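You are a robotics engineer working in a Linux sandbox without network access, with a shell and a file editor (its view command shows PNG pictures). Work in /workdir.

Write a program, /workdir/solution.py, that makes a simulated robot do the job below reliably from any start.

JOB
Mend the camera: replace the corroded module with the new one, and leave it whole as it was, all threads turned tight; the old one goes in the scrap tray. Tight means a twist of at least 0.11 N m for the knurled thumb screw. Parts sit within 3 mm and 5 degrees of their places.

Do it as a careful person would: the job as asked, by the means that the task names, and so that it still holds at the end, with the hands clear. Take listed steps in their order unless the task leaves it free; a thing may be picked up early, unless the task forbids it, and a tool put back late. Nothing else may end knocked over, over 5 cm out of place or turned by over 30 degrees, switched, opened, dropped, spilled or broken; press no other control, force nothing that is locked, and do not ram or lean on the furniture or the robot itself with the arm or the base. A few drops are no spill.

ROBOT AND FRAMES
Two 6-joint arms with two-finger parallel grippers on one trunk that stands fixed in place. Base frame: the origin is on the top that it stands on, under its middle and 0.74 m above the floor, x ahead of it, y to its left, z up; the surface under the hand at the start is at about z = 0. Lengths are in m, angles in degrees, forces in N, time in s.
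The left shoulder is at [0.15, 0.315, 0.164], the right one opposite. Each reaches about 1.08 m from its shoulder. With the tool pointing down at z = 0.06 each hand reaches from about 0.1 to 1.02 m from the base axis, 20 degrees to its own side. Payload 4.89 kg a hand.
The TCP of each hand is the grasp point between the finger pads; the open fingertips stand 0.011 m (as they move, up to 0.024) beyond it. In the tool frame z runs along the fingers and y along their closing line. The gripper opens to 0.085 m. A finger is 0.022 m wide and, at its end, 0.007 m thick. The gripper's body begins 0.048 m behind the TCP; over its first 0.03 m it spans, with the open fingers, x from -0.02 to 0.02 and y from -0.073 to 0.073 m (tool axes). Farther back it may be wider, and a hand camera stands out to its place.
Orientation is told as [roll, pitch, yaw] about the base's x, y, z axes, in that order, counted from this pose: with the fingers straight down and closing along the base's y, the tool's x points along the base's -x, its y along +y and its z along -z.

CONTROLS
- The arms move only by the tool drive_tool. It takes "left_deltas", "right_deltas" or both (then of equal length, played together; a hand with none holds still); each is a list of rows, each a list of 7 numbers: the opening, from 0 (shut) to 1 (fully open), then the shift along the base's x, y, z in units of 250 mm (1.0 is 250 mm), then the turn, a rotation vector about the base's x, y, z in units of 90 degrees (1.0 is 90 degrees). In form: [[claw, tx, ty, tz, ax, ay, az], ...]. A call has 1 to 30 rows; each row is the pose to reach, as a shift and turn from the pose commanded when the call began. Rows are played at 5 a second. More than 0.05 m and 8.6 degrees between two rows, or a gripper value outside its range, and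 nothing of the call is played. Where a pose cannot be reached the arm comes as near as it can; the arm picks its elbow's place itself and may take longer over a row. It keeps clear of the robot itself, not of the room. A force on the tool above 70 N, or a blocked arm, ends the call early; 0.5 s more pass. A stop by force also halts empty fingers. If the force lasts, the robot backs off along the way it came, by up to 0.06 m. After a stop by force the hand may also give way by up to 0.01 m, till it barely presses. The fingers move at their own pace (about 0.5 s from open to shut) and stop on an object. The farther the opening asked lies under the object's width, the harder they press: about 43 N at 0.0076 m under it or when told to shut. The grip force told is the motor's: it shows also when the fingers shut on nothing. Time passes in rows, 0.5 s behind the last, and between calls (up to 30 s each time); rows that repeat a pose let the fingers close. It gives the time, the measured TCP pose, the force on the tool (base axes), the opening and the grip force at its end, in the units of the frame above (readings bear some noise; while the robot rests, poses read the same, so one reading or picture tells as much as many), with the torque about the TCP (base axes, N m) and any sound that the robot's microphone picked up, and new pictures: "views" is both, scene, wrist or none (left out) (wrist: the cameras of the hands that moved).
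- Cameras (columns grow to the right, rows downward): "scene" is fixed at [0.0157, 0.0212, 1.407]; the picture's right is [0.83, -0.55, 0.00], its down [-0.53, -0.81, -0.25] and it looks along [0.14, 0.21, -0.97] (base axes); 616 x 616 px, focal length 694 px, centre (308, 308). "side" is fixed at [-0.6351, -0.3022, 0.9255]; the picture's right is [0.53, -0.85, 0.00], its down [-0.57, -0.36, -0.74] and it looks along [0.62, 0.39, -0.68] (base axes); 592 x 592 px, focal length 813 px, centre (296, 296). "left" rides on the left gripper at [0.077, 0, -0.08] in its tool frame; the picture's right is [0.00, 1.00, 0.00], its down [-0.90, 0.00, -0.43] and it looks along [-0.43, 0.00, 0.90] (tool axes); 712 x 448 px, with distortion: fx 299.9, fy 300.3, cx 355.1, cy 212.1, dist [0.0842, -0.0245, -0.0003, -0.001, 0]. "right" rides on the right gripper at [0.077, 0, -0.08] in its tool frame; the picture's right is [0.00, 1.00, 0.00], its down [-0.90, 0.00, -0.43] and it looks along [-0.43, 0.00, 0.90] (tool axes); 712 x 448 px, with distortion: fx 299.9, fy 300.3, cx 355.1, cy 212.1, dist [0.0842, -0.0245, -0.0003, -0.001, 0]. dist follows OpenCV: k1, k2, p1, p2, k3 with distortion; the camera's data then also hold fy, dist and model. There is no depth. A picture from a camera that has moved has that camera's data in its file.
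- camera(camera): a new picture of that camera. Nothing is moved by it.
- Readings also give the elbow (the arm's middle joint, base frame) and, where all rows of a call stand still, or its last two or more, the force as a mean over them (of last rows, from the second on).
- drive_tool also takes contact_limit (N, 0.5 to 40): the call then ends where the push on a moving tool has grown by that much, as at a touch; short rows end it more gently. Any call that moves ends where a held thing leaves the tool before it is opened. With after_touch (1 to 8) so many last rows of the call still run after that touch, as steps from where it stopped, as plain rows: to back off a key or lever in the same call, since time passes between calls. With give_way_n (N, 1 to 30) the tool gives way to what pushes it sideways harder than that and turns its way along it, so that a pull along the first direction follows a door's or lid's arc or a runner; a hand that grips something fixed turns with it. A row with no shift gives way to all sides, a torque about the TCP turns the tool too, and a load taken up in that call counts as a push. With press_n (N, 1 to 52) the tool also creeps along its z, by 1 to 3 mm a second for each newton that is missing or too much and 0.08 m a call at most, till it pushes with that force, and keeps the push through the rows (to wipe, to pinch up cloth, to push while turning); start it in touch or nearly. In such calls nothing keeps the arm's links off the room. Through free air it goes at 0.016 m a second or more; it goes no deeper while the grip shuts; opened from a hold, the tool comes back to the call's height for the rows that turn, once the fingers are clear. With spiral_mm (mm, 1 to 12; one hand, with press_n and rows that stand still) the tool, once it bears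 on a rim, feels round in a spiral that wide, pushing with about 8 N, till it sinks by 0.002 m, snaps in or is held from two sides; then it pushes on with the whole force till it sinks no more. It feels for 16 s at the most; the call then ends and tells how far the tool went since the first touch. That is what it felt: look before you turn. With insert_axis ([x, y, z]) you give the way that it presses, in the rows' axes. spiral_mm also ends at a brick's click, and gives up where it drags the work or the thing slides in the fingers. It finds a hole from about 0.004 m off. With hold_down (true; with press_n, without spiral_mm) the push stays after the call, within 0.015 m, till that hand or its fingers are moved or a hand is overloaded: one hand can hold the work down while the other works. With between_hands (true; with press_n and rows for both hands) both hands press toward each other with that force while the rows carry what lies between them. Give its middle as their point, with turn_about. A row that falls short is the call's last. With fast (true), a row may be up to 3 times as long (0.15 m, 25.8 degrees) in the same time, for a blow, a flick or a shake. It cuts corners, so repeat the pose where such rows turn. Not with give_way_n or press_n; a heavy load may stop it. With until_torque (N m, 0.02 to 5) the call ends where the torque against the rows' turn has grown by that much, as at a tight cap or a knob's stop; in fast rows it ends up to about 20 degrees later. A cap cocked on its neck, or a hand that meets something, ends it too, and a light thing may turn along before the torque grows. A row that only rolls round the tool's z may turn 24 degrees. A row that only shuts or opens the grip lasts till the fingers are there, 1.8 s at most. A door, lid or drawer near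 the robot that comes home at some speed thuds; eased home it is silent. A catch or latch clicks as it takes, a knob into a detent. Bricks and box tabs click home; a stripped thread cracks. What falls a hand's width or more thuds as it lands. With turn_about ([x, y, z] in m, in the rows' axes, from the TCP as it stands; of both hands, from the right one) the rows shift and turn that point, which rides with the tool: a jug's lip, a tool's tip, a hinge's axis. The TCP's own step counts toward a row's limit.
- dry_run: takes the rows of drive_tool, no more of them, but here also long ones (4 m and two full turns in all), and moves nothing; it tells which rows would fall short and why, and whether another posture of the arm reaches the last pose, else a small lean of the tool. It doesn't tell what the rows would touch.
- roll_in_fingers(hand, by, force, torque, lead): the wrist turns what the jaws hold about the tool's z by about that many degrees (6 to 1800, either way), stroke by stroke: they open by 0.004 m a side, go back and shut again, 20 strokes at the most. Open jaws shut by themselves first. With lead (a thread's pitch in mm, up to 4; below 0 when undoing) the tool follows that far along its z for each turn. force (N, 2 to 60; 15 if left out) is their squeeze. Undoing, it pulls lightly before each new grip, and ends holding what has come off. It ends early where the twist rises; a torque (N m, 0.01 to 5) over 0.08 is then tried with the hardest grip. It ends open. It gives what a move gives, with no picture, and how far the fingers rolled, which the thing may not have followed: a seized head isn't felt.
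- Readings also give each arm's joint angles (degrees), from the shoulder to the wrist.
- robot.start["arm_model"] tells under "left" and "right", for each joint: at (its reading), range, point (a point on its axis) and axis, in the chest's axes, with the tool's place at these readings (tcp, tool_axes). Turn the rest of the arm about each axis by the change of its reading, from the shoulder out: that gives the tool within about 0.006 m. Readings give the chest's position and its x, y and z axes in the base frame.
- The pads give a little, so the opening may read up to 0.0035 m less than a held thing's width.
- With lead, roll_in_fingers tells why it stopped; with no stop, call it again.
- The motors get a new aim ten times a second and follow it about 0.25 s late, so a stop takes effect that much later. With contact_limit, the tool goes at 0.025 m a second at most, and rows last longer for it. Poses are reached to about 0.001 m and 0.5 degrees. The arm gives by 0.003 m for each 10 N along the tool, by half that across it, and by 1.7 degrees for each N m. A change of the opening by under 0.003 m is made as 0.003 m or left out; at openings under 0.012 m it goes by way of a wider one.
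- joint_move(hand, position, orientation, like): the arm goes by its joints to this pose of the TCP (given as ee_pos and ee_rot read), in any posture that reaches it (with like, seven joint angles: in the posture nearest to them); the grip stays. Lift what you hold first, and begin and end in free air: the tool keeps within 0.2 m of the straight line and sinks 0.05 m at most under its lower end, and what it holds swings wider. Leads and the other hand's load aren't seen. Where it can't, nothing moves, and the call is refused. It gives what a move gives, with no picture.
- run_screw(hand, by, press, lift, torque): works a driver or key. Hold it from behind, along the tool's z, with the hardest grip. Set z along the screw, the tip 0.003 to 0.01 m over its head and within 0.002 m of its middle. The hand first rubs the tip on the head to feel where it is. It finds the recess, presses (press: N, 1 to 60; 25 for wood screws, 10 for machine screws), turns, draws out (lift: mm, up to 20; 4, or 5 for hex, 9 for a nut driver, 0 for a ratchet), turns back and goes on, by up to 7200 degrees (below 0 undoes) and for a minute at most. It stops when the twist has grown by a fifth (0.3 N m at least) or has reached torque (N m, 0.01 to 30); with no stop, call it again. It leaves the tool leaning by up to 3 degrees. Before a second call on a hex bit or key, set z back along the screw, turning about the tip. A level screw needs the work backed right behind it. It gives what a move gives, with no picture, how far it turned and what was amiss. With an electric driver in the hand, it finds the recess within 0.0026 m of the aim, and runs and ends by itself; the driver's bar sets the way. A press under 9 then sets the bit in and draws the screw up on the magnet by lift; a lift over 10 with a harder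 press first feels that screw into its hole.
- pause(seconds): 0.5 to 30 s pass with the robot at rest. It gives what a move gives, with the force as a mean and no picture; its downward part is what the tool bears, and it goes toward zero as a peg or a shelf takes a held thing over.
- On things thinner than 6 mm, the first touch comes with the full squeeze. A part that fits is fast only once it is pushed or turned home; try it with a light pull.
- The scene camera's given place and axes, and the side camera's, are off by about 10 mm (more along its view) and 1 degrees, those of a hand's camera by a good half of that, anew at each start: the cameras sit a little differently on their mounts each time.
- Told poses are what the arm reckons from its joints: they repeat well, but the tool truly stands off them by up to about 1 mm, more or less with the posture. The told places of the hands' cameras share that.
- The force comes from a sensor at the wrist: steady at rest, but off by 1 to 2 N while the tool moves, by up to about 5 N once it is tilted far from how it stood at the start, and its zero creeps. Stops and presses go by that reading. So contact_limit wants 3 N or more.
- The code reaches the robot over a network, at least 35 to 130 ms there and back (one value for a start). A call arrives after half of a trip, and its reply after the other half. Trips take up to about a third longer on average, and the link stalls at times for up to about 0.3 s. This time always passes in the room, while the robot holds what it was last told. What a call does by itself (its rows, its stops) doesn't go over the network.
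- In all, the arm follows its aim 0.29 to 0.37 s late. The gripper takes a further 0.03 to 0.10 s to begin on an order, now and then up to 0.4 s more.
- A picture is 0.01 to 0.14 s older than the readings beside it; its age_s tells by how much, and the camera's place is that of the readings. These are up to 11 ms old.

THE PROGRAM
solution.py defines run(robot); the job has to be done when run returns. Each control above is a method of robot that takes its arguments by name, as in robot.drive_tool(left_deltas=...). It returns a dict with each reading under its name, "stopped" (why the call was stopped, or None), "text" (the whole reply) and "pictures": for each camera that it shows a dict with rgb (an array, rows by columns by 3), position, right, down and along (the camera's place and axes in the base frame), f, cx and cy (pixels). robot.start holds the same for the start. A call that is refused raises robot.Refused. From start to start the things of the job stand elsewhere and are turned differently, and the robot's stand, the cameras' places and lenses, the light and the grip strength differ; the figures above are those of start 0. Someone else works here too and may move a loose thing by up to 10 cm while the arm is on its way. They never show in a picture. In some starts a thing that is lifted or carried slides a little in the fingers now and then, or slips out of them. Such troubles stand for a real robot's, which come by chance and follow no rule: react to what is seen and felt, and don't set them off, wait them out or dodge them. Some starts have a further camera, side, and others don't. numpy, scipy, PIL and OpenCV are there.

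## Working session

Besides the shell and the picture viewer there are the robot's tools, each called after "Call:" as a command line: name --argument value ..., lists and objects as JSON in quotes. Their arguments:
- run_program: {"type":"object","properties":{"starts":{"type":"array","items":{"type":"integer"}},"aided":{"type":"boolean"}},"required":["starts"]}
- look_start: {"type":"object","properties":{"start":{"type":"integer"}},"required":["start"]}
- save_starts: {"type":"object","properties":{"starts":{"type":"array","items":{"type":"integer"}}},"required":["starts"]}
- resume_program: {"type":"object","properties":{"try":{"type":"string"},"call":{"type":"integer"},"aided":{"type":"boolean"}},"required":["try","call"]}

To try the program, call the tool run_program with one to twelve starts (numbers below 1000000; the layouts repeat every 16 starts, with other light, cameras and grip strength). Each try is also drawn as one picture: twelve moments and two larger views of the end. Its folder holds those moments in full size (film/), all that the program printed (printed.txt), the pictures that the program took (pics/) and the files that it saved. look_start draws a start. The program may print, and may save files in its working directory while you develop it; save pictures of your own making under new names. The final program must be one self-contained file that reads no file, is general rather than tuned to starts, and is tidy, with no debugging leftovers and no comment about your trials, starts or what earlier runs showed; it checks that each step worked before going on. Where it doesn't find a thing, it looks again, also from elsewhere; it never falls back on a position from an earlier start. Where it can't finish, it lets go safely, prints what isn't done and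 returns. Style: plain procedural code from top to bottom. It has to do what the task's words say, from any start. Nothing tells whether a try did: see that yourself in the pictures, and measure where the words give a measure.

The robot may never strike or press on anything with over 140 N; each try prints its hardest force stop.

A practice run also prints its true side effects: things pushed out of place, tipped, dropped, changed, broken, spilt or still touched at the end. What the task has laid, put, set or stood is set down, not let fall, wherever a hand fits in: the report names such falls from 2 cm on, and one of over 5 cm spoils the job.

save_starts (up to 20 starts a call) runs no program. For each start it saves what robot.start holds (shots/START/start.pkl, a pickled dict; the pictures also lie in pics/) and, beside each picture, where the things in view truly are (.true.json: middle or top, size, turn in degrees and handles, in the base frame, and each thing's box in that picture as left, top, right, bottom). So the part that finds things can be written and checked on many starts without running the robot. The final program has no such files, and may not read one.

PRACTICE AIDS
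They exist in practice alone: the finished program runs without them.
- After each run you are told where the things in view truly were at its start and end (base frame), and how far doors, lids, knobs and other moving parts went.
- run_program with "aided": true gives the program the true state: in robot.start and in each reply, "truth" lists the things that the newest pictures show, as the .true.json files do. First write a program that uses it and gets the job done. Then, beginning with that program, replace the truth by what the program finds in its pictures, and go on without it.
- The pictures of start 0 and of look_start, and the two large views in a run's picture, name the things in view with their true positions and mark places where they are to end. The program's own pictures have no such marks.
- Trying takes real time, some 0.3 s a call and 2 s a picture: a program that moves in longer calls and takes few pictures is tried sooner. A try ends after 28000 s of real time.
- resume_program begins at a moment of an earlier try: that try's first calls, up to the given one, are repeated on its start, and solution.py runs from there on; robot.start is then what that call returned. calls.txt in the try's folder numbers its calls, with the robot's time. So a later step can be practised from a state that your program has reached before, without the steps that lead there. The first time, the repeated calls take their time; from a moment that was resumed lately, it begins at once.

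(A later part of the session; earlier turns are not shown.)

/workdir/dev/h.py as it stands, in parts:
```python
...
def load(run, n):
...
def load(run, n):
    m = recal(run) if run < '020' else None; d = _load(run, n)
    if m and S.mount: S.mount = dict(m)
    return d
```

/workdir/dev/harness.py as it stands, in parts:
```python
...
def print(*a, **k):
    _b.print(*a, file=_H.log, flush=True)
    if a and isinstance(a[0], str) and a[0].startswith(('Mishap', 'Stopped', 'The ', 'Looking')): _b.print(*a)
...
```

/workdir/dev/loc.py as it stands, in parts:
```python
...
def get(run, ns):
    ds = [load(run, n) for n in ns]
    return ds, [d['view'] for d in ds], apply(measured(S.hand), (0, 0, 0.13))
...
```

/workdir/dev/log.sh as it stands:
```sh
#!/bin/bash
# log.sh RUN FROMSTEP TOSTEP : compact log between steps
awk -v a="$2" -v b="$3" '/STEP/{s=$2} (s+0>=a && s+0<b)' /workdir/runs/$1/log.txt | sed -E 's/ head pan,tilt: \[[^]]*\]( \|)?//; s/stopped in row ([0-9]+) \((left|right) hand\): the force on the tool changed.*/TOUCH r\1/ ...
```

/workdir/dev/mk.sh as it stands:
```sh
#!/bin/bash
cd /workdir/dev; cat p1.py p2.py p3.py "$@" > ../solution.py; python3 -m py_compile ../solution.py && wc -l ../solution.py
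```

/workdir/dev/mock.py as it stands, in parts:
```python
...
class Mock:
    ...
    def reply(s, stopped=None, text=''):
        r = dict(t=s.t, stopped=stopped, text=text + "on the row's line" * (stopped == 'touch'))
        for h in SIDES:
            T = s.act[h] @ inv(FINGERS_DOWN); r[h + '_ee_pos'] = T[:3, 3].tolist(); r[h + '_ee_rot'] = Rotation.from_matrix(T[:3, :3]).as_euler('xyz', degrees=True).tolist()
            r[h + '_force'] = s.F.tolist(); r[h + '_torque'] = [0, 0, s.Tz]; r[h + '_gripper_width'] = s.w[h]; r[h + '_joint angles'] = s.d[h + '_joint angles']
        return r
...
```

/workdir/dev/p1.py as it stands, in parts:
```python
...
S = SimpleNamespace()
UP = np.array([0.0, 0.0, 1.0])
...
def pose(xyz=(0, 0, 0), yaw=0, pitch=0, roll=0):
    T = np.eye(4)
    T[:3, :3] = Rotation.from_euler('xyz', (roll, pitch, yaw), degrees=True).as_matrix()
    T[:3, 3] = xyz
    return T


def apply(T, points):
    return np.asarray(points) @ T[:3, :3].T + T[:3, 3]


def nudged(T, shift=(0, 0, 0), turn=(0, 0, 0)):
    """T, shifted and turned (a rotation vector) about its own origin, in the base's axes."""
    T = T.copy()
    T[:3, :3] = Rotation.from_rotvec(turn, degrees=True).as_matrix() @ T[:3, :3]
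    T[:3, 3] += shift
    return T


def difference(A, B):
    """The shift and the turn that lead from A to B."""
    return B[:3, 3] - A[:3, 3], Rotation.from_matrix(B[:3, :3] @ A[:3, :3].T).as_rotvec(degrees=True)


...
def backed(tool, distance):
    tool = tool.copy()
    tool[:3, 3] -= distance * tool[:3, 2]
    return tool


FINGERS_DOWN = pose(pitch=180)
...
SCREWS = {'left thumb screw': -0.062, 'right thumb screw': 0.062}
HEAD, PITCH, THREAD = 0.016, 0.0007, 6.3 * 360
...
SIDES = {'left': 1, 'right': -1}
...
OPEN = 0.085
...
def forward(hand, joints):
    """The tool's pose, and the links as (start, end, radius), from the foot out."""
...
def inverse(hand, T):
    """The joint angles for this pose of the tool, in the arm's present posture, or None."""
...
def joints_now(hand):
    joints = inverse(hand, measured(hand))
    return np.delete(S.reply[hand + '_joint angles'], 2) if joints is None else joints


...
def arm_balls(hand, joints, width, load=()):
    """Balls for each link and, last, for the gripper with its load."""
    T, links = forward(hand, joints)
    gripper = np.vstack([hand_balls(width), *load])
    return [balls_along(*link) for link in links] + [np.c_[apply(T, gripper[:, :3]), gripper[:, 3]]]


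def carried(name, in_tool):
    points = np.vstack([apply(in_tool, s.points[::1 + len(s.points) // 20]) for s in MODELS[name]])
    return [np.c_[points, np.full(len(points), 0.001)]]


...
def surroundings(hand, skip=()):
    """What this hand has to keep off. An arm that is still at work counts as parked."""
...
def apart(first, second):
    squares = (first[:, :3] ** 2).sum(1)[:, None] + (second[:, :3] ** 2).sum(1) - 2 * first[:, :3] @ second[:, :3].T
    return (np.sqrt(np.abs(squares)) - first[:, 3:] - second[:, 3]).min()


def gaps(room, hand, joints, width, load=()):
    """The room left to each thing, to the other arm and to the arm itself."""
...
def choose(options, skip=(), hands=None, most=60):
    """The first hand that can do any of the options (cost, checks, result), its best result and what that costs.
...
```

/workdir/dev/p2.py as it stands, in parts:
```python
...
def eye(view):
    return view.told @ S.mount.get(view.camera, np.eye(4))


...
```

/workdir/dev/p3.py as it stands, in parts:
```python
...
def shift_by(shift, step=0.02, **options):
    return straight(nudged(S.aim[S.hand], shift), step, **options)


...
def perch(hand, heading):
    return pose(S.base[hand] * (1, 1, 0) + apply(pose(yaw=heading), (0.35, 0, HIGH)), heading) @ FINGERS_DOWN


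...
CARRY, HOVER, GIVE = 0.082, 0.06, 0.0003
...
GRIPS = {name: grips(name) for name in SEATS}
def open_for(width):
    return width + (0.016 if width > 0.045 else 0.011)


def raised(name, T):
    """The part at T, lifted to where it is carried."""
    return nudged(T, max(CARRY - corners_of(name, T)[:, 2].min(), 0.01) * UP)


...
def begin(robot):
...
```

```bash
cd /workdir && dev/log.sh 037_start72 8 12 230 | tail -50 | head -42
```

```text
   c192 431 r shift_part>pick>straight 9 [0.1742,-0.4698,0.0271] [-0.1,45.0,-16.8] F [-1.3,0.7,-1.5] Tz 0.07 w 0.0531 
   c193 433 r shift_part>pick>set_fingers 3 [0.1744,-0.4699,0.0272] [-0.1,45.0,-16.8] F [-1.1,0.7,-1.1] Tz 0.07 w 0.0419 
   c194 435 r pick>shift 10 [0.1747,-0.4702,0.0384] [-0.1,45.0,-16.8] F [-1.1,0.3,-2.3] Tz 0.0 w 0.0419 right hand out of reach,approached as far as the arm can: row 8 (row 8: the arm would meet the robot's body; short by 0.003 m 
   c195 436 r shift_part>pick>straight 4 [0.1748,-0.4691,0.0272] [-0.1,45.1,-17.3] F [-1.4,0.3,-1.6] Tz 0.02 w 0.0419 
Mishap: the new module is stuck
   c196 438 r recover>set_fingers 3 [0.1748,-0.4691,0.0271] [-0.1,45.1,-17.3] F [-1.4,0.2,-1.4] Tz 0.01 w 0.0509 
   c197 439 r recover>shift 8 [0.1745,-0.4691,0.0377] [-0.1,45.0,-17.3] F [-1.3,0.9,-1.9] Tz 0.05 w 0.0509 right hand out of reach,approached as far as the arm can: row 1 (row 1: the arm would meet the robot's body; short by 0.007
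   c198 441 r look_again>look_at>go 6 [0.2209,-0.4662,0.175] [-0.1,19.9,0.2] F [0.0,0.4,-1.1] Tz 0.03 w 0.0851 
  c199 pic v029 right ['look_again','look_at']
  FIT new module like 0.89 [ 162.4 -463.8   15. ] z([0.291 0.957 0.   ]) y3.1 moved [-0.5  2.3  0. ] [ 0.  -0.   0.1] err [-0.6  2.2 -0. ] truth [0.163,-0.466,0.015] yaw 73.0 tilt 90
Mishap: there is no room to move the new module
   c200 448 r recover>set_fingers 3 [0.2209,-0.4663,0.175] [0.0,19.9,0.2] F [-0.1,-0.3,-1.5] Tz 0.0 w 0.0851 
   c201 449 r recover>shift 2 [0.2209,-0.4663,0.175] [0.0,19.9,0.2] F [-0.2,0.2,-1.3] Tz 0.02 w 0.0851 
   c202 450 r look_again>look_at>go 2 [0.2213,-0.4644,0.175] [0.0,19.9,0.2] F [-0.3,0.0,-1.3] Tz 0.02 w 0.0851 
  c203 pic v030 right ['look_again','look_at']
  FIT new module like 0.90 [ 162.5 -464.2   15. ] z([0.29  0.957 0.   ]) y3.1 moved [ 0.1 -0.3  0. ] [ 0. -0.  0.] err [-0.5  1.8 -0. ] truth [0.163,-0.466,0.015] yaw 73.0 tilt 90
Mishap: there is no room to move the new module
   c204 458 r recover>set_fingers 3 [0.2213,-0.4644,0.175] [0.0,19.9,0.2] F [-0.5,-0.3,-1.3] Tz -0.01 w 0.0851 
   c205 459 r recover>shift 2 [0.2212,-0.4644,0.175] [0.0,19.9,0.2] F [-0.5,-0.3,-1.4] Tz 0.01 w 0.0851 
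   c206 460 r look_again>look_at>go 2 [0.2202,-0.4643,0.1749] [0.0,19.9,-0.3] F [-0.5,0.0,-1.3] Tz 0.01 w 0.0851 
  c207 pic v031 right ['look_again','look_at']
  FIT new module like 0.86 [ 161.7 -465.3   15. ] z([0.311 0.95  0.   ]) y1.9 moved [-0.8 -1.2  0. ] [-0.   0.  -1.2] err [-1.3  0.7 -0. ] truth [0.163,-0.466,0.015] yaw 73.0 tilt 90
Mishap: there is no room to move the new module
   c208 468 r recover>set_fingers 3 [0.2202,-0.4643,0.1749] [0.0,19.9,-0.3] F [-0.1,0.2,-1.4] Tz 0.02 w 0.0851 
   c209 469 r recover>shift 2 [0.2202,-0.4643,0.1749] [0.0,19.9,-0.3] F [-0.5,0.3,-1.5] Tz 0.03 w 0.0851 
   c210 470 r look_again>look_at>go 2 [0.2204,-0.4653,0.1749] [0.1,20.4,0.3] F [-0.5,-0.2,-1.2] Tz 0.0 w 0.0851 
  c211 pic v032 right ['look_again','look_at']
  FIT new module like 0.86 [ 161.5 -464.4   15. ] z([0.354 0.935 0.   ]) y-0.7 moved [-0.2  0.9  0. ] [-0.   0.  -2.6] err [-1.5  1.6 -0. ] truth [0.163,-0.466,0.015] yaw 73.0 tilt 90
Mishap: there is no room to move the new module
   c212 478 r recover>set_fingers 3 [0.2203,-0.4653,0.1749] [0.0,20.4,0.2] F [-0.2,0.0,-1.7] Tz 0.01 w 0.0851 
   c213 479 r recover>shift 2 [0.2203,-0.4653,0.1749] [0.0,20.4,0.2] F [-0.4,0.1,-1.4] Tz 0.01 w 0.0851 
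   c214 480 r look_again>look_at>go 2 [0.2194,-0.4641,0.1748] [0.0,19.9,-0.3] F [-0.2,0.0,-1.6] Tz 0.03 w 0.0851 
  c215 pic v033 right ['look_again','look_at']
  FIT new module like 0.91 [ 162.5 -464.1   15. ] z([0.289 0.957 0.   ]) y3.2 moved [1.1 0.3 0. ] [ 0. -0.  4.] err [-0.5  1.9 -0. ] truth [0.163,-0.466,0.015] yaw 73.0 tilt 90
Mishap: there is no room to move the new module
   c216 488 r recover>set_fingers 3 [0.2194,-0.4641,0.1748] [0.0,19.9,-0.3] F [-0.3,0.1,-1.3] Tz 0.03 w 0.0851 
   c217 489 r recover>shift 2 [0.2194,-0.4641,0.1748] [0.0,19.9,-0.3] F [-0.2,-0.2,-1.4] Tz 0.01 w 0.0851 
   c218 490 r look_again>look_at>go 2 [0.2204,-0.4644,0.1749] [0.0,19.9,0.2] F [-0.4,0.0,-1.5] Tz 0.02 w 0.0851 
  c219 pic v034 right ['look_again','look_at']
  FIT new module like 0.88 [ 162.5 -464.1   15. ] z([0.294 0.956 0.   ]) y2.9 moved [ 0.  -0.1  0. ] [-0.   0.  -0.3] err [-0.5  1.9 -0. ] truth [0.163,-0.466,0.015] yaw 73.0 tilt 90
Mishap: there is no room to move the new module
   c220 498 r recover>set_fingers 3 [0.2204,-0.4644,0.1749] [0.0,19.9,0.2] F [-0.5,0.1,-1.7] Tz 0.02 w 0.0851 
```

```bash
cd /workdir && dev/log.sh 037_start77 9 12 230 | head -50
```

```text
  STEP 9 call 205
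Done: scrap the old module
   c206 501 l look_again>look_at>go 8 [-0.0032,0.2168,0.1747] [-0.2,-20.0,60.1] F [-0.3,0.2,-0.8] Tz -0.01 w 0.0853 
  c207 pic v034 left ['look_again','look_at']
  FIT new module like 0.91 [ 25.  268.1  15. ] z([-0.168 -0.986 -0.   ]) y-9.7 moved [-0.3  1.   0. ] [ 0.  -0.   0.7] err [-1.   0.1 -0. ] truth [0.026,0.268,0.015] yaw -101.0 tilt 90
  PLAN ('new module','seat') left lean 60 w 0.013 stage board xy [ 257. -134.   21.] 1.4s
   c208 505 l bring>go 5 [0.0156,0.2124,0.0844] [0.2,-30.2,80.3] F [-0.4,0.6,-0.5] Tz -0.04 w 0.0244 
  c209 pic v035 left ['attempt','bring']
  FIT new module like 0.85 [ 25.5 264.3  15. ] z([-0.161 -0.987 -0.   ]) y-9.2 moved [ 0.5 -3.8  0. ] [ 0.  -0.   0.4] err [-0.5 -3.7 -0. ] truth [0.026,0.268,0.015] yaw -101.0 tilt 90
   c210 506 l shift_part>pick>straight 3 [0.0193,0.228,0.0523] [0.2,-30.2,80.3] F [0.2,0.5,-0.5] Tz 0.04 w 0.0244 
   c211 509 l shift_part>pick>straight 9 [0.0213,0.2383,0.0331] [0.2,-30.1,80.3] F [0.0,0.7,-0.5] Tz 0.03 w 0.0244 
   c212 510 l shift_part>pick>set_fingers 3 [0.0214,0.2383,0.0331] [0.2,-30.1,80.8] F [-0.1,0.8,-0.6] Tz 0.01 w 0.0136 
   c213 513 l pick>shift 10 [0.0211,0.2387,0.0486] [0.2,-30.1,80.8] F [-0.1,0.2,-1.4] Tz -0.01 w 0.0136 
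   c214 514 l shift_part>pick>straight 5 [0.0211,0.2382,0.1148] [0.2,-30.0,80.8] F [0.2,1.2,-1.0] Tz -0.01 w 0.0049 stopped in row 5: the held thing left the tool
Mishap: the new module slipped out of the fingers
   c215 516 l recover>set_fingers 3 [0.0212,0.2382,0.1148] [0.2,-30.1,80.8] F [0.2,1.4,-1.3] Tz -0.02 w 0.0128 
   c216 517 l recover>shift 3 [0.021,0.2384,0.1498] [0.2,-30.0,80.8] F [-0.3,0.3,-1.2] Tz -0.02 w 0.0128 
   c217 519 l examine>look_at>go 4 [0.0248,0.2199,0.1524] [-0.2,-20.0,90.1] F [0.2,1.1,-1.0] Tz 0.05 w 0.0853 
  c218 pic v036 left ['examine','look_at']
   c219 526 l examine>look_at>go 30 [-0.0044,0.242,0.1506] [16.0,-9.7,-19.5] F [0.2,0.6,-0.1] Tz -0.02 w 0.0853 
   c220 530 l examine>look_at>go 17 [-0.0173,0.2525,0.1518] [20.1,0.0,-74.9] F [-0.1,0.4,0.1] Tz -0.02 w 0.0853 
  c221 pic v037 left ['examine','look_at']
   c222 534 l examine>look_at>go 15 [-0.0557,0.2428,0.13] [0.4,-40.1,14.6] F [-0.9,0.8,0.8] Tz -0.11 w 0.0853 
  c223 pic v038 left ['examine','look_at']
  LOCATE new module sure 0.75 [-20.1 348.5  14.4] z([-0.203 -0.974 -0.097]) y-11.9 tilt 96 board [ 117. -229.   14.] err [-0.1 -0.5 -0.6] truth [-0.02,0.349,0.015] yaw -12.0 tilt 90 2.0s
   c224 538 l examine>look_at>go 5 [-0.1,0.3267,0.1293] [0.1,-39.8,15.0] F [-0.6,0.8,0.8] Tz -0.11 w 0.0853 
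  c225 pic v039 left ['examine','look_at']
   c226 542 l examine>look_at>go 15 [-0.0424,0.2682,0.1297] [-0.3,-40.0,75.0] F [-0.6,1.4,-0.5] Tz -0.07 w 0.0853 
  c227 pic v040 left ['examine','look_at']
   c228 548 l examine>look_at>go 25 [-0.0931,0.3903,0.1294] [-0.1,-40.0,-29.9] F [-1.1,0.4,1.6] Tz -0.01 w 0.0853 
  c229 pic v041 left ['examine','look_at']
  LOCATE new module sure 0.76 [-20.9 348.4  14.9] z([-0.166 -0.986  0.024]) y-9.5 tilt 89 board [ 118. -230.   15.] err [-0.9 -0.6 -0.1] truth [-0.02,0.349,0.015] yaw -12.0 tilt 90 2.0s
Mishap: there is no room to move the new module
   c230 560 l recover>set_fingers 3 [-0.0931,0.3903,0.1293] [-0.1,-40.0,-29.9] F [-0.9,0.3,1.3] Tz 0.0 w 0.0853 
   c231 561 l recover>shift 3 [-0.0924,0.3906,0.1504] [-0.1,-40.0,-29.9] F [-0.7,0.7,1.2] Tz -0.06 w 0.0853 
   c232 566 l look_again>look_at>go 18 [-0.0718,0.3192,0.1747] [0.0,-20.2,30.0] F [-0.1,0.6,-0.2] Tz -0.02 w 0.0853 
  c233 pic v042 left ['look_again','look_at']
  FIT new module like 0.85 [-21.1 346.8  15. ] z([-0.197 -0.98   0.   ]) y-11.4 moved [-0.2 -1.6  0. ] [-0.  -0.  -1.8] err [-1.1 -2.2 -0. ] truth [-0.02,0.349,0.015] yaw -12.0 tilt 90
Mishap: there is no room to move the new module
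   c234 575 l recover>set_fingers 3 [-0.0717,0.3193,0.1746] [0.0,-20.2,30.0] F [0.0,1.1,-0.2] Tz -0.03 w 0.0853 
   c235 576 l recover>shift 2 [-0.0717,0.3193,0.1746] [0.0,-20.2,30.0] F [-0.2,0.9,0.0] Tz -0.03 w 0.0853 
   c236 578 l look_again>look_at>go 2 [-0.0718,0.3174,0.1748] [0.0,-20.2,29.9] F [-0.2,0.8,0.3] Tz -0.04 w 0.0853 
  c237 pic v043 left ['look_again','look_at']
  FIT new module like 0.82 [-21.6 346.7  15. ] z([-0.189 -0.982  0.   ]) y-10.9 moved [-0.5 -0.1  0. ] [0.  0.  0.5] err [-1.6 -2.3 -0. ] truth [-0.02,0.349,0.015] yaw -12.0 tilt 90
Mishap: there is no room to move the new module
   c238 588 l recover>set_fingers 3 [-0.0718,0.3174,0.1748] [0.0,-20.2,29.9] F [-0.2,0.5,-0.4] Tz -0.03 w 0.0853 
   c239 589 l recover>shift 2 [-0.0718,0.3174,0.1748] [0.0,-20.2,29.9] F [0.0,0.6,-0.2] Tz -0.03 w 0.0853 
   c240 590 l look_again>look_at>go 2 [-0.0718,0.3174,0.1748] [0.0,-20.2,29.9] F [-0.1,0.8,-0.1] Tz -0.04 w 0.0853 
  c241 pic v044 left ['look_again','look_at']
  FIT new module like 0.83 [-21.6 346.7  15. ] z([-0.192 -0.981  0.   ]) y-11.1 moved [0. 0. 0.] [-0.  -0.  -0.2] err [-1.6 -2.3 -0. ] truth [-0.02,0.349,0.015] yaw -12.0 tilt 90
```

```bash
cd /workdir && dev/log.sh 037_start78 7 8 230 | head -50
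```

```text
  STEP 7 call 149
Done: take off the shroud
  PLAN ('ring','table') right lean 0 w 0.038 table board xy [100. 163.   0.] 0.2s
   c150 353 r bring>go 7 [0.1894,-0.2347,0.1325] [0.1,-0.1,-29.8] F [-0.2,1.0,0.6] Tz -0.01 w 0.0496 
   c151 354 r shift_part>pick>straight 3 [0.189,-0.2351,0.0952] [0.0,-0.1,-29.8] F [-0.6,0.7,-1.1] Tz 0.0 w 0.0496 
   c152 357 r shift_part>pick>straight 9 [0.189,-0.235,0.073] [0.1,-0.1,-29.8] F [-0.2,0.0,-0.5] Tz 0.0 w 0.0496 
   c153 359 r shift_part>pick>set_fingers 3 [0.189,-0.235,0.073] [0.1,-0.1,-29.8] F [0.3,0.4,-0.5] Tz 0.0 w 0.0368 
   c154 361 r pick>shift 10 [0.1887,-0.2349,0.0889] [0.1,-0.1,-29.8] F [-0.7,0.8,-0.7] Tz -0.01 w 0.0368 
   c155 362 r shift_part>pick>straight 2 [0.1887,-0.235,0.1069] [0.1,-0.1,-29.8] F [-0.8,0.7,-0.6] Tz -0.01 w 0.0368 
   c156 365 r shift_part>carry_to>go 8 [0.3748,-0.1898,0.1069] [0.1,-0.1,-29.8] F [-0.9,0.5,0.0] Tz 0.01 w 0.0368 
  c157 pic v018 right ['bring','shift_part']
  HOLD ring False [-0.2  0.1  4. ] [-0.3 -0.4 -0. ] was err [-0.4 -0.7 -3.1] now err [-0.6 -0.5  0.9] truth [0.375,-0.189,0.09] yaw -45.0 tilt 0 own yaw -44.8
Mishap: there is no room to put down the ring as it is held
   c158 366 r recover>shift 2 [0.3742,-0.1901,0.1173] [0.1,-0.1,-29.8] F [-0.9,0.5,-1.1] Tz -0.02 w 0.0368 
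  c159 pic v019 right ['attempt','recover']
  HOLD ring False [0. 0. 0.] [0. 0. 0.] was err [-1.2 -0.8  1.3] now err [-1.2 -0.8  1.3] truth [0.375,-0.189,0.1] yaw -45.0 tilt 0 own yaw -44.8
Mishap: there is no room to put down the ring as it is held
   c160 368 r recover>shift 2 [0.3743,-0.1898,0.1278] [0.1,-0.1,-29.8] F [-0.3,0.5,-0.6] Tz 0.0 w 0.0368 
  c161 pic v020 right ['attempt','recover']
  HOLD ring False [0. 0. 0.] [0. 0. 0.] was err [-1.1 -0.5  0.8] now err [-1.1 -0.5  0.8] truth [0.375,-0.189,0.111] yaw -45.0 tilt 0 own yaw -44.8
Mishap: there is no room to put down the ring as it is held
   c162 370 r recover>shift 2 [0.3741,-0.1899,0.137] [0.1,-0.1,-29.8] F [-0.6,1.1,-0.1] Tz -0.02 w 0.0368 
  c163 pic v021 right ['attempt','recover']
  HOLD ring False [0. 0. 0.] [0. 0. 0.] was err [-1.3 -0.6  1. ] now err [-1.3 -0.6  1. ] truth [0.375,-0.189,0.12] yaw -45.0 tilt 0 own yaw -44.8
Mishap: there is no room to put down the ring as it is held
   c164 377 r recover>shift 30 [0.3738,-0.19,0.0228] [0.0,-0.1,-29.8] F [-0.7,0.9,0.6] Tz 0.0 w 0.0368 TOUCH r30
   c165 378 r recover>set_fingers 3 [0.3738,-0.19,0.0227] [0.0,-0.1,-29.8] F [-0.1,0.5,-0.1] Tz 0.0 w 0.0448 
   c166 381 r recover>shift 8 [0.374,-0.1898,0.1499] [0.0,-0.1,-29.8] F [-0.7,0.6,-0.8] Tz -0.01 w 0.0448 
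   c167 382 r examine>look_at>go 2 [0.3738,-0.1899,0.1601] [0.0,-0.1,-29.8] F [-0.7,0.7,-0.6] Tz -0.03 w 0.0848 
  c168 pic v022 right ['examine','look_at']
   c169 387 r examine>look_at>go 21 [0.3886,-0.2184,0.1517] [10.2,-10.2,80.1] F [-0.3,1.2,-0.9] Tz 0.01 w 0.0848 
   c170 389 r examine>look_at>go 9 [0.3958,-0.2282,0.1523] [0.0,-20.0,119.9] F [-0.1,0.5,-1.1] Tz -0.02 w 0.0848 
  c171 pic v023 right ['examine','look_at']
   c172 394 r examine>look_at>go 17 [0.4177,-0.1891,0.1524] [-0.1,-20.1,-180.0] F [-0.3,-0.2,-0.5] Tz -0.02 w 0.0848 
  c173 pic v024 right ['examine','look_at']
  LOCATE ring sure 0.96 [ 373.7 -188.9    1. ] z([0.013 0.002 1.   ]) y-145.9 tilt 1 board [ 99. 163.   1.] err [-0.2  0.1  1. ] truth [0.374,-0.189,0.005] yaw -45.0 tilt 0 2.2s
  PLAN ('ring','table') right lean 0 w 0.038 table board xy [100. 163.   0.] 0.2s
   c174 398 r bring>go 5 [0.3736,-0.1892,0.0854] [-0.1,0.3,166.1] F [-0.8,-0.3,-0.4] Tz 0.0 w 0.0488 
  c175 pic v025 right ['attempt','bring']
  FIT ring like 0.98 [ 3.736e+02 -1.888e+02  1.000e-01] z([0. 0. 1.]) y-43.9 moved [-0.1  0.1  0. ] [0. 0. 0.] err [-0.4  0.2  0.1] truth [0.374,-0.189,0.005] yaw -45.0 tilt 0
   c176 399 r shift_part>pick>straight 3 [0.3741,-0.1892,0.0466] [-0.1,0.2,166.1] F [-0.9,0.5,-0.6] Tz 0.01 w 0.0488 
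   c177 402 r shift_part>pick>straight 9 [0.3735,-0.1893,0.024] [-0.1,0.2,166.1] F [-0.8,1.0,-0.9] Tz 0.01 w 0.0488 
   c178 403 r shift_part>pick>set_fingers 3 [0.3736,-0.1892,0.0251] [-0.1,0.2,166.1] F [-0.9,0.7,0.6] Tz 0.0 w 0.038 
   c179 406 r pick>shift 10 [0.3737,-0.1891,0.0407] [-0.1,0.2,166.1] F [-0.6,0.8,-1.2] Tz 0.0 w 0.038 
   c180 407 r shift_part>pick>straight 5 [0.3739,-0.189,0.1068] [-0.1,0.2,166.1] F [-0.9,0.6,-0.8] Tz 0.0 w 0.038 
   c181 408 r shift_part>carry_to>go 2 [0.374,-0.19,0.1067] [-0.1,0.2,166.1] F [-0.8,0.4,-1.0] Tz -0.01 w 0.038 
  c182 pic v026 right ['bring','shift_part']
  HOLD ring False [0. 0. 0.] [0. 0. 0.] was err [-1.   0.1 -0.3] now err [-1.   0.1 -0.3] truth [0.375,-0.19,0.087] yaw -45.0 tilt 0 own yaw -43.9
   c183 412 r lower>shift 14 [0.3742,-0.1898,0.0429] [-0.1,0.2,166.1] F [-0.2,0.5,-0.4] Tz 0.01 w 0.038 
   c184 415 r lower>shift 14 [0.374,-0.1899,0.0249] [-0.1,0.2,166.1] F [0.0,1.0,-0.5] Tz 0.01 w 0.038 TOUCH r12
```

```bash
cd /workdir && dev/log.sh 037_start72 9 12 400 | sed -n 1,16p | cut -c1-330; grep -h "would meet" runs/03*/log.txt runs/02*/log.txt | cut -c1-330 | head -20; python3 - <<'EOF'
import json,glob
for s in range(16):
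    for f in glob.glob('/workdir/shots/%d/pics/000_*.true.json'%s):
        t=[t for t in json.load(open(f))['things'] if t['name']=='new module']
        if t:
            c=t[0]['centre']; import math
            print(s,c,t[0]['yaw'], 'r=%.3f'%math.hypot(c[0]-0.06,abs(c[1])-0.42)); break
EOF
```

```text
  STEP 9 call 177
Done: scrap the old module
   c178 405 r look_again>look_at>go 12 [0.2183,-0.48,0.1741] [0.4,-19.9,164.7] F [0.0,0.2,-1.5] Tz 0.0 w 0.0851 
  c179 pic v023 right ['look_again','look_at']
  FIT new module like 0.85 [ 162.3 -466.1   15. ] z([0.258 0.966 0.   ]) y75.1 moved [ 0.  -0.5  0. ] [-0.  -0.   0.5] err [0.3 0.9 0. ] truth [0.162,-0.467,0.015] yaw 56.0 tilt 90
  PLAN ('new module','seat') right lean 90 w 0.042 stage board xy [ 304. -201.   15.] 2.7s
   c180 409 r bring>go 5 [0.2149,-0.4801,0.0697] [-0.1,-44.9,165.2] F [-1.5,0.7,-1.6] Tz 0.06 w 0.0531 
  c181 pic v024 right ['attempt','bring']
  FIT new module like 0.00 [ 161.1 -465.9   15. ] z([0.241 0.97  0.   ]) y76.0 moved [-1.2  0.2  0. ] [-0.  -0.   0.9] err [-0.9  1.1  0. ] truth [0.162,-0.467,0.015] yaw 56.0 tilt 90
   c182 411 r examine>look_at>go 4 [0.2429,-0.4877,0.13] [0.3,-40.1,164.7] F [-1.1,0.4,-1.6] Tz 0.03 w 0.0851 
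  c183 pic v025 right ['examine','look_at']
   c184 414 r examine>look_at>go 14 [0.2216,-0.4074,0.1296] [-0.1,-40.1,-134.7] F [-1.8,0.8,-1.6] Tz 0.17 w 0.0851 
  c185 pic v026 right ['examine','look_at']
   c186 419 r examine>look_at>go 17 [0.208,-0.4672,0.1487] [-11.2,20.3,-35.2] F [-0.4,0.5,-2.0] Tz 0.03 w 0.0851 
   c187 420 r examine>look_at>go 4 [0.2056,-0.477,0.1519] [0.2,20.0,-15.1] F [-0.4,0.2,-1.4] Tz 0.0 w 0.0851 
  c188 pic v027 right ['examine','look_at']
   c194 435 r pick>shift_by>straight 10 [0.1747, -0.4702, 0.0384] [-0.1, 45.0, -16.8] F [-1.1, 0.3, -2.3] Tz 0.0 w 0.0419 right hand out of reach, approached as far as the arm can: row 8 (row 8: the arm would meet the robot's body; short by 0.003 m and 0.0 degrees)
   c197 439 r recover>shift_by>straight 8 [0.1745, -0.4691, 0.0377] [-0.1, 45.0, -17.3] F [-1.3, 0.9, -1.9] Tz 0.05 w 0.0509 right hand out of reach, approached as far as the arm can: row 1 (row 1: the arm would meet the robot's body; short by 0.007 m and 0.0 degrees)
   c242 543 r shift_part>pick>straight 9 [0.194, -0.4316, 0.0511] [-29.0, 42.0, -48.4] F [-1.2, 0.3, 1.5] Tz -0.01 w 0.0245 right hand out of reach, approached as far as the arm can: row 8 (row 8: the arm would meet the robot's body; short by 0.005 m and 0.0 degrees) | hardest press of base, trunk or arm so far: 67 N
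   c254 572 r shift_part>pick>straight 9 [0.1943, -0.431, 0.0513] [-29.9, 41.1, -48.2] F [-1.0, 0.4, 1.4] Tz 0.01 w 0.0245 right hand out of reach, approached as far as the arm can: row 8 (row 8: the arm would meet the robot's body; short by 0.005 m and 0.0 degrees) | hardest press of base, trunk or arm so far: 67 N
   c270 532 r press_cover>shift_by>straight 10 [0.2258, -0.2703, 0.0598] [0.1, -0.3, -44.9] F [-0.1, -0.2, 0.9] Tz 0.01 w 0.0664 right hand out of reach, approached as far as the arm can: row 7 (row 7: the arm would meet the robot's body; short by 0.005 m and 0.0 degrees) | stopped in row 8 (right hand): the force on the tool ch
   c261 550 r press_cover>shift_by>straight 10 [0.2248, -0.2697, 0.0592] [0.0, 0.0, 134.6] F [0.2, 0.5, 2.0] Tz 0.03 w 0.0665 right hand out of reach, approached as far as the arm can: row 7 (row 7: the arm would meet the robot's body; short by 0.004 m and 0.0 degrees) | stopped in row 7 (right hand): the force on the tool chang
   c313 649 r press_cover>shift_by>straight 10 [0.2253, -0.2699, 0.0593] [0.1, -0.3, -45.1] F [0.7, 1.0, 1.7] Tz -0.02 w 0.0664 right hand out of reach, approached as far as the arm can: row 7 (row 7: the arm would meet the robot's body; short by 0.004 m and 0.0 degrees) | stopped in row 7 (right hand): the force on the tool cha
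   c312 700 r press_cover>shift_by>straight 10 [0.2252, -0.27, 0.0593] [0.0, 0.0, 134.8] F [-0.5, 0.3, 1.2] Tz 0.01 w 0.0665 right hand out of reach, approached as far as the arm can: row 7 (row 7: the arm would meet the robot's body; short by 0.004 m and 0.0 degrees) | stopped in row 7 (right hand): the force on the tool change
   c309 646 r press_cover>shift_by>straight 10 [0.2247, -0.2709, 0.0588] [0.0, -0.4, 135.2] F [-1.0, 0.3, 5.5] Tz -0.01 w 0.0665 right hand out of reach, approached as far as the arm can: row 7 (row 7: the arm would meet the robot's body; short by 0.004 m and 0.0 degrees)
   c253 562 l press_cover>shift_by>straight 10 [0.2257, 0.2712, 0.0592] [0.0, 0.0, 44.6] F [-1.2, 0.0, 6.3] Tz 0.0 w 0.0669 left hand out of reach, approached as far as the arm can: row 6 (row 6: the arm would meet the robot's body; short by 0.004 m and 0.0 degrees)
   c160 386 r shift_part>pick>straight 5 [0.1752, -0.4691, 0.0387] [0.1, 45.1, -16.9] F [-2.0, 3.0, 0.8] Tz 0.28 w 0.042 right hand out of reach, approached as far as the arm can: row 1 (row 1: the arm would meet the robot's body; short by 0.017 m and 0.0 degrees)
   c161 387 r recover>shift_by>straight 5 [0.1752, -0.4691, 0.0387] [0.1, 45.1, -16.9] F [-1.6, 3.1, 0.5] Tz 0.3 w 0.042 right hand out of reach, approached as far as the arm can: row 1 (row 1: the arm would meet the robot's body; short by 0.018 m and 0.0 degrees)
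   c265 697 r shift_part>carry_to>go 23 [0.0092, 0.1108, 0.4104] [0.2, 0.2, 10.2] F [-1.1, -0.4, -0.1] Tz 0.01 w 0.03 right hand out of reach, approached as far as the arm can: row 8 (row 8: the arm would meet the other arm; short by 0.005 m and 2.0 degrees)
0 [0.107, 0.282, 0.015] -72.0 r=0.146
1 [0.35, -0.369, 0.015] 146.0 r=0.294
2 [-0.049, 0.156, 0.015] -163.0 r=0.286
3 [0.185, -0.408, 0.015] -97.0 r=0.126
4 [0.356, -0.221, 0.015] 115.0 r=0.357
5 [0.151, -0.5, 0.015] -62.0 r=0.121
6 [0.248, -0.494, 0.015] -58.0 r=0.202
7 [0.175, -0.393, 0.015] -48.0 r=0.118
8 [0.162, -0.467, 0.015] 56.0 r=0.112
9 [0.331, -0.218, 0.015] -75.0 r=0.338
10 [0.233, -0.421, 0.015] 122.0 r=0.173
11 [0.102, 0.094, 0.015] 134.0 r=0.329
12 [0.224, 0.431, 0.015] 75.0 r=0.164
13 [0.026, 0.268, 0.015] -101.0 r=0.156
14 [0.259, -0.35, 0.017] 115.0 r=0.211
15 [-0.063, 0.101, 0.015] 125.0 r=0.342
```

```bash
cd /workdir && cat > /tmp/a.py <<'EOF'
exec(open('/workdir/dev/h.py').read())
d = load('037_start72', 28)
S.caution = 0
T0 = pose((0.1744,-0.4699,0.0272), -16.8, 45, -0.1) @ FINGERS_DOWN
room = surroundings('right', ('new module',)); names = [n for n in S.things if n != 'new module'] + ['arm', 'own', 'own2']
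for dz in (0, .005, .011, .014, .02, .04, .06, .08):
    T = nudged(T0, dz * UP); j = inverse('right', T); g = gaps(room, 'right', j, 0.042)
    links = arm_balls('right', j, 0.042)
    print(dz, j.round(0), {n: round(float(x), 3) for n, x in zip(names, g) if x < 0.03})
    print('    ', [(a, b, round(float(apart(links[a], links[b])), 3)) for a in range(0, 4) for b in range(4, 9) if b - a > 1 and apart(links[a], links[b]) < 0.05])
EOF
python3 /tmp/a.py; ls dev/dry_lim.pkl; grep -l dry_run dev/*.py
```

```text
0 [-47.  -4. 150. 105. 111. -22.] {'stand': 0.018, 'table': 0.004, 'own': 0.018}
     [(0, 8, 0.049), (1, 8, 0.04), (2, 4, 0.042)]
0.005 [-47.  -6. 150. 103. 111. -22.] {'stand': 0.018, 'table': 0.009, 'own': 0.018}
     [(0, 8, 0.047), (1, 8, 0.04), (2, 4, 0.042)]
0.011 [-47.  -7. 149. 102. 111. -22.] {'stand': 0.018, 'table': 0.015, 'own': 0.017}
     [(0, 8, 0.045), (1, 8, 0.04), (2, 4, 0.042)]
0.014 [-47.  -7. 149. 101. 111. -22.] {'stand': 0.018, 'table': 0.018, 'own': 0.017}
     [(0, 8, 0.045), (1, 8, 0.04), (2, 4, 0.042)]
0.02 [-47.  -9. 149.  99. 111. -22.] {'stand': 0.018, 'table': 0.024, 'own': 0.015}
     [(0, 8, 0.043), (1, 8, 0.04), (2, 4, 0.042)]
0.04 [-47. -12. 147.  94. 111. -22.] {'stand': 0.018, 'own': 0.012}
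     [(0, 8, 0.04), (1, 8, 0.043), (2, 4, 0.042)]
0.06 [-47. -16. 145.  89. 111. -22.] {'stand': 0.018, 'own': 0.013}
     [(0, 8, 0.041), (1, 8, 0.045), (2, 4, 0.042)]
0.08 [-47. -18. 143.  84. 111. -22.] {'stand': 0.018, 'own': 0.012}
     [(0, 8, 0.04), (1, 8, 0.038), (2, 4, 0.042)]
dev/dry_lim.pkl
dev/e1.py
dev/e7.py
dev/x1.py
```

```bash
cd /workdir && grep -l "hardest press" runs/*/log.txt; grep -B3 -m1 "hardest press" runs/037*/log.txt | cut -c1-260; cat dev/e7.py dev/x1.py | cut -c1-220; ls -la dev/dry_lim.pkl
```

```text
runs/020_start20/log.txt
runs/020_start26/log.txt
runs/020_start31/log.txt
def campose(pos,yaw,lean):
    R=down(yaw,lean); return np.array(pos)-R@[0.077,0,-0.08],R
def run(robot):
    S.last=robot.start
    move(robot,'right',[0.55,-0.25,0.25],down(0),0.085)
    move(robot,'left',*campose([0.55,0.05,0.33],-90,64.6),0.085); snap(robot,'left','g0')
    move(robot,'right',[0.55,-0.25,0.25],down(90),0.085); snap(robot,'left','g1')
    grip(robot,'right',0.026); snap(robot,'left','g2')
    move(robot,'right',[0.55,-0.5,0.3],down(0),0.085)
    move(robot,'left',*campose([0.4,0.05,0.25],-135,40),0.085)
    move(robot,'left',*campose([0.33,0.0,0.16],-179.9,55),0.085); snap(robot,'left','g3')
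    move(robot,'left',*campose([0.25,0.15,0.2],-150,45),0.085); snap(robot,'left','g4')
    move(robot,'left',[0.3,-0.05,0.25],down(-90),0.026)
    jmove(robot,'right',[-165,-10,0,60,50,90,-100])
    out=[]
    rng=np.random.default_rng(0)
    for i in range(330):
        c=np.array([[0,0],[0.06,-0.42]][i%3==2]); a=np.radians(rng.uniform(-125,110) if i%3!=2 else rng.uniform(-50,110)); z=rng.choice([0.03,0.05,0.07,0.1,0.15]); yaw=rng.uniform(-200,100); w=rng.choice([0.026,0.06])
        u=np.array([np.cos(a),np.sin(a)])
        p0,R0=pose('left')
        pts=[np.r_[c+0.24*u+[0.1,0],0.2],np.r_[c+0.22*u,z]]+[np.r_[c+r*u,z] for r in np.arange(0.2,0.02,-0.01)]
        rows=[[w/0.085,*map(float,(p-p0)/0.25),0,0,float(yaw+90)/90] for p in pts]
        try: t=robot.dry_run(left_deltas=rows)['text']
        except robot.Refused as e: t='refused '+str(e)
        out.append((pts,yaw,w,t))
        if i<12: print(np.round(pts[1],2),round(yaw),w,t)
    pickle.dump((out,{k:v for k,v in S.last.items() if k!='pictures'}),open('dry.pkl','wb'))

import pickle
def run(robot):
    begin(robot)
    rng = np.random.default_rng(1); out = []
    S.things = {'stand': np.eye(4), 'table': pose((0.3, 0, 0))}
    for hand in SIDES:
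        S.hand = hand; shift_by(max(0.44 - S.aim[hand][2, 3], 0) * UP, 0.035); S.parked[hand] = joints_now(hand)
    for hand in SIDES:
        S.hand = hand; room = surroundings(hand); j0 = joints_now(hand); n = 0
        while n < 260:
            kind = n % 4
            c = [S.base[hand], S.base[hand], np.zeros(3), measured(other(hand))[:3, 3]][kind]
            a = rng.uniform(-np.pi, np.pi); r = rng.uniform(0.08, 0.3)
            p = np.array([c[0] + r * np.cos(a), c[1] + r * np.sin(a), rng.uniform(0.02, 0.2) if kind < 3 else rng.uniform(0.05, 0.5)])
            w = rng.choice([0.02, 0.04, 0.075])
            T = pose(p, rng.uniform(-180, 180), rng.choice([0, 0, 20, -20, 45, -45])) @ FINGERS_DOWN
            j1 = inverse(hand, T)
            if j1 is None or p[0] < -0.15: continue
            g = gaps(room, hand, j1, w)
            if g[1] < 0 or min(g[0], g[2], g[3]) > -0.005: continue
            way = np.linspace(j0, j1, 200)
            G = np.array([gaps(room, hand, j, w)[[0, 2, 3]].min() for j in way[::4]])
            k0 = 4 * np.argmax(G < 0.035); k1 = min(4 * np.argmax(G < -0.005) + 3, 199) if (G < -0.005).any() else 199
            if k0 < 8: continue
            js = np.vstack([np.linspace(j0, way[k0 - 4], 10)[1:], np.linspace(way[k0 - 4], way[k1], 22)[1:]])
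            if np.abs(j1 - j0).max() > 150: continue
            rows = []
            for j in js:
                s, t = difference(S.aim[hand], forward(hand, j)[0]); rows.append([float(x) for x in (w / OPEN, *s / 0.25, *t / 90)])
            try: text = robot.dry_run(**{hand + '_deltas': rows})['text']
            except robot.Refused as e: text = 'refused ' + str(e)
            out.append((hand, js, w, text)); n += 1
    pickle.dump((out, {k: v for k, v in S.reply.items() if k != 'pictures'}, S.base), open('dry2.pkl', 'wb'))
-rw-r--r-- 1 agent agent 1481597 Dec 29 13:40 dev/dry_lim.pkl
```

```bash
cd /workdir && ls runs/*/dry2.pkl; cat > /tmp/feas.py <<'EOF'
import sys
exec(open('/workdir/dev/h.py').read())
d = load('037_start72', 23)
S.caution = 0; S.dead_ends = {'left': [], 'right': []}; S.bad_grips = []
for n in ('cover', 'shroud', 'ring', *SCREWS, 'old module', 'tray', 'leaflet', 'new module'): S.things.pop(n, None)
S.things['board'] = S.things['holders'] = S.things['wall'] = pose((0.6, 0, 0), -90); S.things['table'] = pose((0.3, 0, 0))
name = 'new module'
def takes(hand, start):
    opts = []
    for grip in GRIPS[name]:
        tool, cant = start @ grip.tool, abs((start @ grip.tool)[2, 1])
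        if tool[2, 2] > -0.4 or cant > {HEAD: 0.14, 0.030: 0.6}.get(grip.width, 0.95): continue
        wide, load = open_for(grip.width), carried(name, inv(grip.tool))
        opts.append((0, [(tool, wide, ()), (backed(tool, HOVER), wide, ()), (raised(name, start) @ grip.tool, grip.width, load)], 1))
    return bool(choose(opts, (name,), [hand], 1)[1])
rng = np.random.default_rng(0)
for r in (0.095, 0.11, 0.125, 0.14, 0.16, 0.19):
    res = []
    for k in range(40):
        a = rng.uniform(-180, 180); p = S.base['right'] * (1, 1, 0) + apply(pose(yaw=a), (r, 0, 0.015))
        T = pose(p, rng.uniform(0, 360)) @ pose(pitch=90)
        row = []
        for caution in (0, 0.018):
            S.caution = caution; S.reply['right_joint angles'][5] = 90; row.append(takes('right', T))
            S.reply['right_joint angles'][5] = -90; row.append(takes('right', T))
        S.reply['right_joint angles'][5] = 90; S.caution = 0
        ok = False
        for heading in range(0, 360, 45):
            j = inverse('right', perch('right', heading))
            if j is not None:
                S.parked['right'] = j
                if takes('left', T): ok = True; break
        row.append(ok); res.append(row)
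    print(r, 'own, flipped, own+18mm, flipped+18mm, other:', np.mean(res, 0), flush=True)
EOF
OMP_NUM_THREADS=1 python3 /tmp/feas.py
```

```text
runs/014_start5/dry2.pkl
0.095 own, flipped, own+18mm, flipped+18mm, other: [0. 0. 0. 0. 0.]
0.11 own, flipped, own+18mm, flipped+18mm, other: [0.5   0.075 0.    0.    0.   ]
0.125 own, flipped, own+18mm, flipped+18mm, other: [0.975 0.75  0.15  0.    0.65 ]
0.14 own, flipped, own+18mm, flipped+18mm, other: [1.    0.85  1.    0.525 0.725]
0.16 own, flipped, own+18mm, flipped+18mm, other: [1.    0.975 0.975 0.725 0.725]
0.19 own, flipped, own+18mm, flipped+18mm, other: [1.    0.975 1.    0.975 0.7  ]
```

```bash
cd /workdir && python3 - <<'EOF'
import pickle
out, rep, base = pickle.load(open('runs/014_start5/dry2.pkl', 'rb'))
for o in out[:6]: print(o[0], o[2], o[3][:500].replace('\n', ' | '))
EOF
cat > dev/x5.py <<'EOF'

import pickle
def run(robot):
    begin(robot)
    S.caution, S.dead_ends = 0, {hand: [] for hand in SIDES}
    rng = np.random.default_rng(1); out = []
    S.things = {'stand': np.eye(4), 'table': pose((0.3, 0, 0))}
    for hand in SIDES:
        S.hand = hand; shift_by(max(0.44 - S.aim[hand][2, 3], 0) * UP, 0.035); S.parked[hand] = joints_now(hand)
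    for hand in SIDES:
        S.hand = hand; room = surroundings(hand); j0 = joints_now(hand); n = 0
        while n < 400:
            a = rng.uniform(-100, 100); u = apply(pose(yaw=a), (1, 0, 0)); z = rng.choice([rng.uniform(0.015, 0.05), rng.uniform(0.02, 0.15)])
            w = rng.choice([0.02, 0.03, 0.045, 0.055])
            R = pose(yaw=a + rng.uniform(-70, 70), pitch=rng.uniform(10, 75)) @ pose(yaw=rng.choice([0, 180, rng.uniform(0, 360)])) @ FINGERS_DOWN
            Ts = [nudged(R, S.base[hand] * (1, 1, 0) + r * u + z * UP) for r in np.arange(0.26, 0.06, -0.004)]
            js = []
            for T in Ts:
                j = inverse(hand, T)
                if j is None or (js and np.abs(j - js[-1]).max() > 15): break
                js.append(j)
                if gaps(room, hand, j, w)[-2] < -0.02: break
            if len(js) < 21 or gaps(room, hand, js[-1], w)[-2] > -0.01 or np.abs(js[-21] - j0).max() > 170: continue
            js = np.vstack([np.linspace(j0, js[-21], 10)[1:], js[-20:]])
            if min(gaps(room, hand, j, w)[-3:].min() for j in js[:9]) < 0.003: continue
            rows = []
            for j in js:
                s, t = difference(S.aim[hand], forward(hand, j)[0]); rows.append([float(x) for x in (w / OPEN, *s / 0.25, *t / 90)])
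            try: text = robot.dry_run(**{hand + '_deltas': rows})['text']
            except robot.Refused as e: text = 'refused ' + str(e)
            out.append((hand, js, w, text)); n += 1
    pickle.dump((out, {k: v for k, v in S.reply.items() if k != 'pictures'}, S.base), open('dry3.pkl', 'wb'))
EOF
dev/mk.sh x5.py
```

```text
left 0.04 left hand would fall short: row 20, 21, 22, 23, 24, 25, 26, 27, 28, 29, 30 (row 20: the arm would meet the robot's body; short by 0.005 m and 1.0 degrees; no clear posture reaches the last pose from here; it does with the tool turned by [16.0, 14.0, -21.0] degrees about the base axes)
left 0.075 left hand would fall short: row 20, 21, 22, 23, 24, 25, 26, 27, 28, 29, 30 (row 20: the arm would meet the robot's body; short by 0.004 m and 1.0 degrees; no clear posture reaches the last pose from here; it does with the tool turned by [-9.0, -11.0, -4.0] degrees about the base axes)
left 0.075 left hand would fall short: row 15, 16, 17, 18, 19, 20, 21, 22, 23, 24, 25, 26, 27, 28, 29, 30 (row 15: the arm would meet the other arm; short by 0.003 m and 1.0 degrees; no clear posture reaches the last pose from here; it does with the tool turned by [5.0, 14.0, 4.0] degrees about the base axes)
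left 0.04 every row is in reach
left 0.02 left hand would fall short: row 27, 28, 29, 30 (row 27: the arm would meet the robot's body; short by 0.014 m and 0.0 degrees; no clear posture reaches the last pose from here; it does with the tool turned by [11.0, -10.0, 0.0] degrees about the base axes)
left 0.02 every row is in reach
1824 ../solution.py
```

Call:
run_program --starts '[5]' --aided true

```text
start 5: the program ran to its end; ended at 97 s after 802 calls; force stops 0; side effects: none; picture: runs/038_start5/film.png
truly, at the start (base frame, m): infrared lamp ring middle [0.26, -0.305, 0.053], turned -45.0 degrees; lens shroud middle [0.26, -0.305, 0.046], turned -45.0 degrees; dome cover middle [0.26, -0.305, 0.062], turned -45.0 degrees; new module middle [0.151, -0.5, 0.015], turned -62.0 degrees; knurled thumb screw middle [0.216, -0.262, 0.043], turned -45.0 degrees; knurled thumb screw middle [0.304, -0.349, 0.043], turned -45.0 degrees; corroded module middle [0.26, -0.305, 0.045], turned -45.0 degrees; scrap top [0.506, -0.405, 0.004], turned -111.0 degrees; leaflet middle [0.468, -0.042, 0.133], turned -44.0 degrees; scrap tray middle [0.506, -0.405, 0.013], turned -111.0 degrees
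truly, at the end (base frame, m): infrared lamp ring middle [0.26, -0.305, 0.053], turned -45.0 degrees; lens shroud middle [0.26, -0.305, 0.046], turned -45.0 degrees; dome cover middle [0.26, -0.305, 0.062], turned -45.0 degrees; new module middle [0.151, -0.5, 0.015], turned -62.0 degrees; knurled thumb screw middle [0.216, -0.262, 0.043], turned -45.0 degrees; knurled thumb screw middle [0.304, -0.349, 0.043], turned -45.0 degrees; corroded module middle [0.26, -0.305, 0.045], turned -45.0 degrees; scrap top [0.506, -0.405, 0.004], turned -111.0 degrees; leaflet middle [0.468, -0.042, 0.133], turned -44.0 degrees
```

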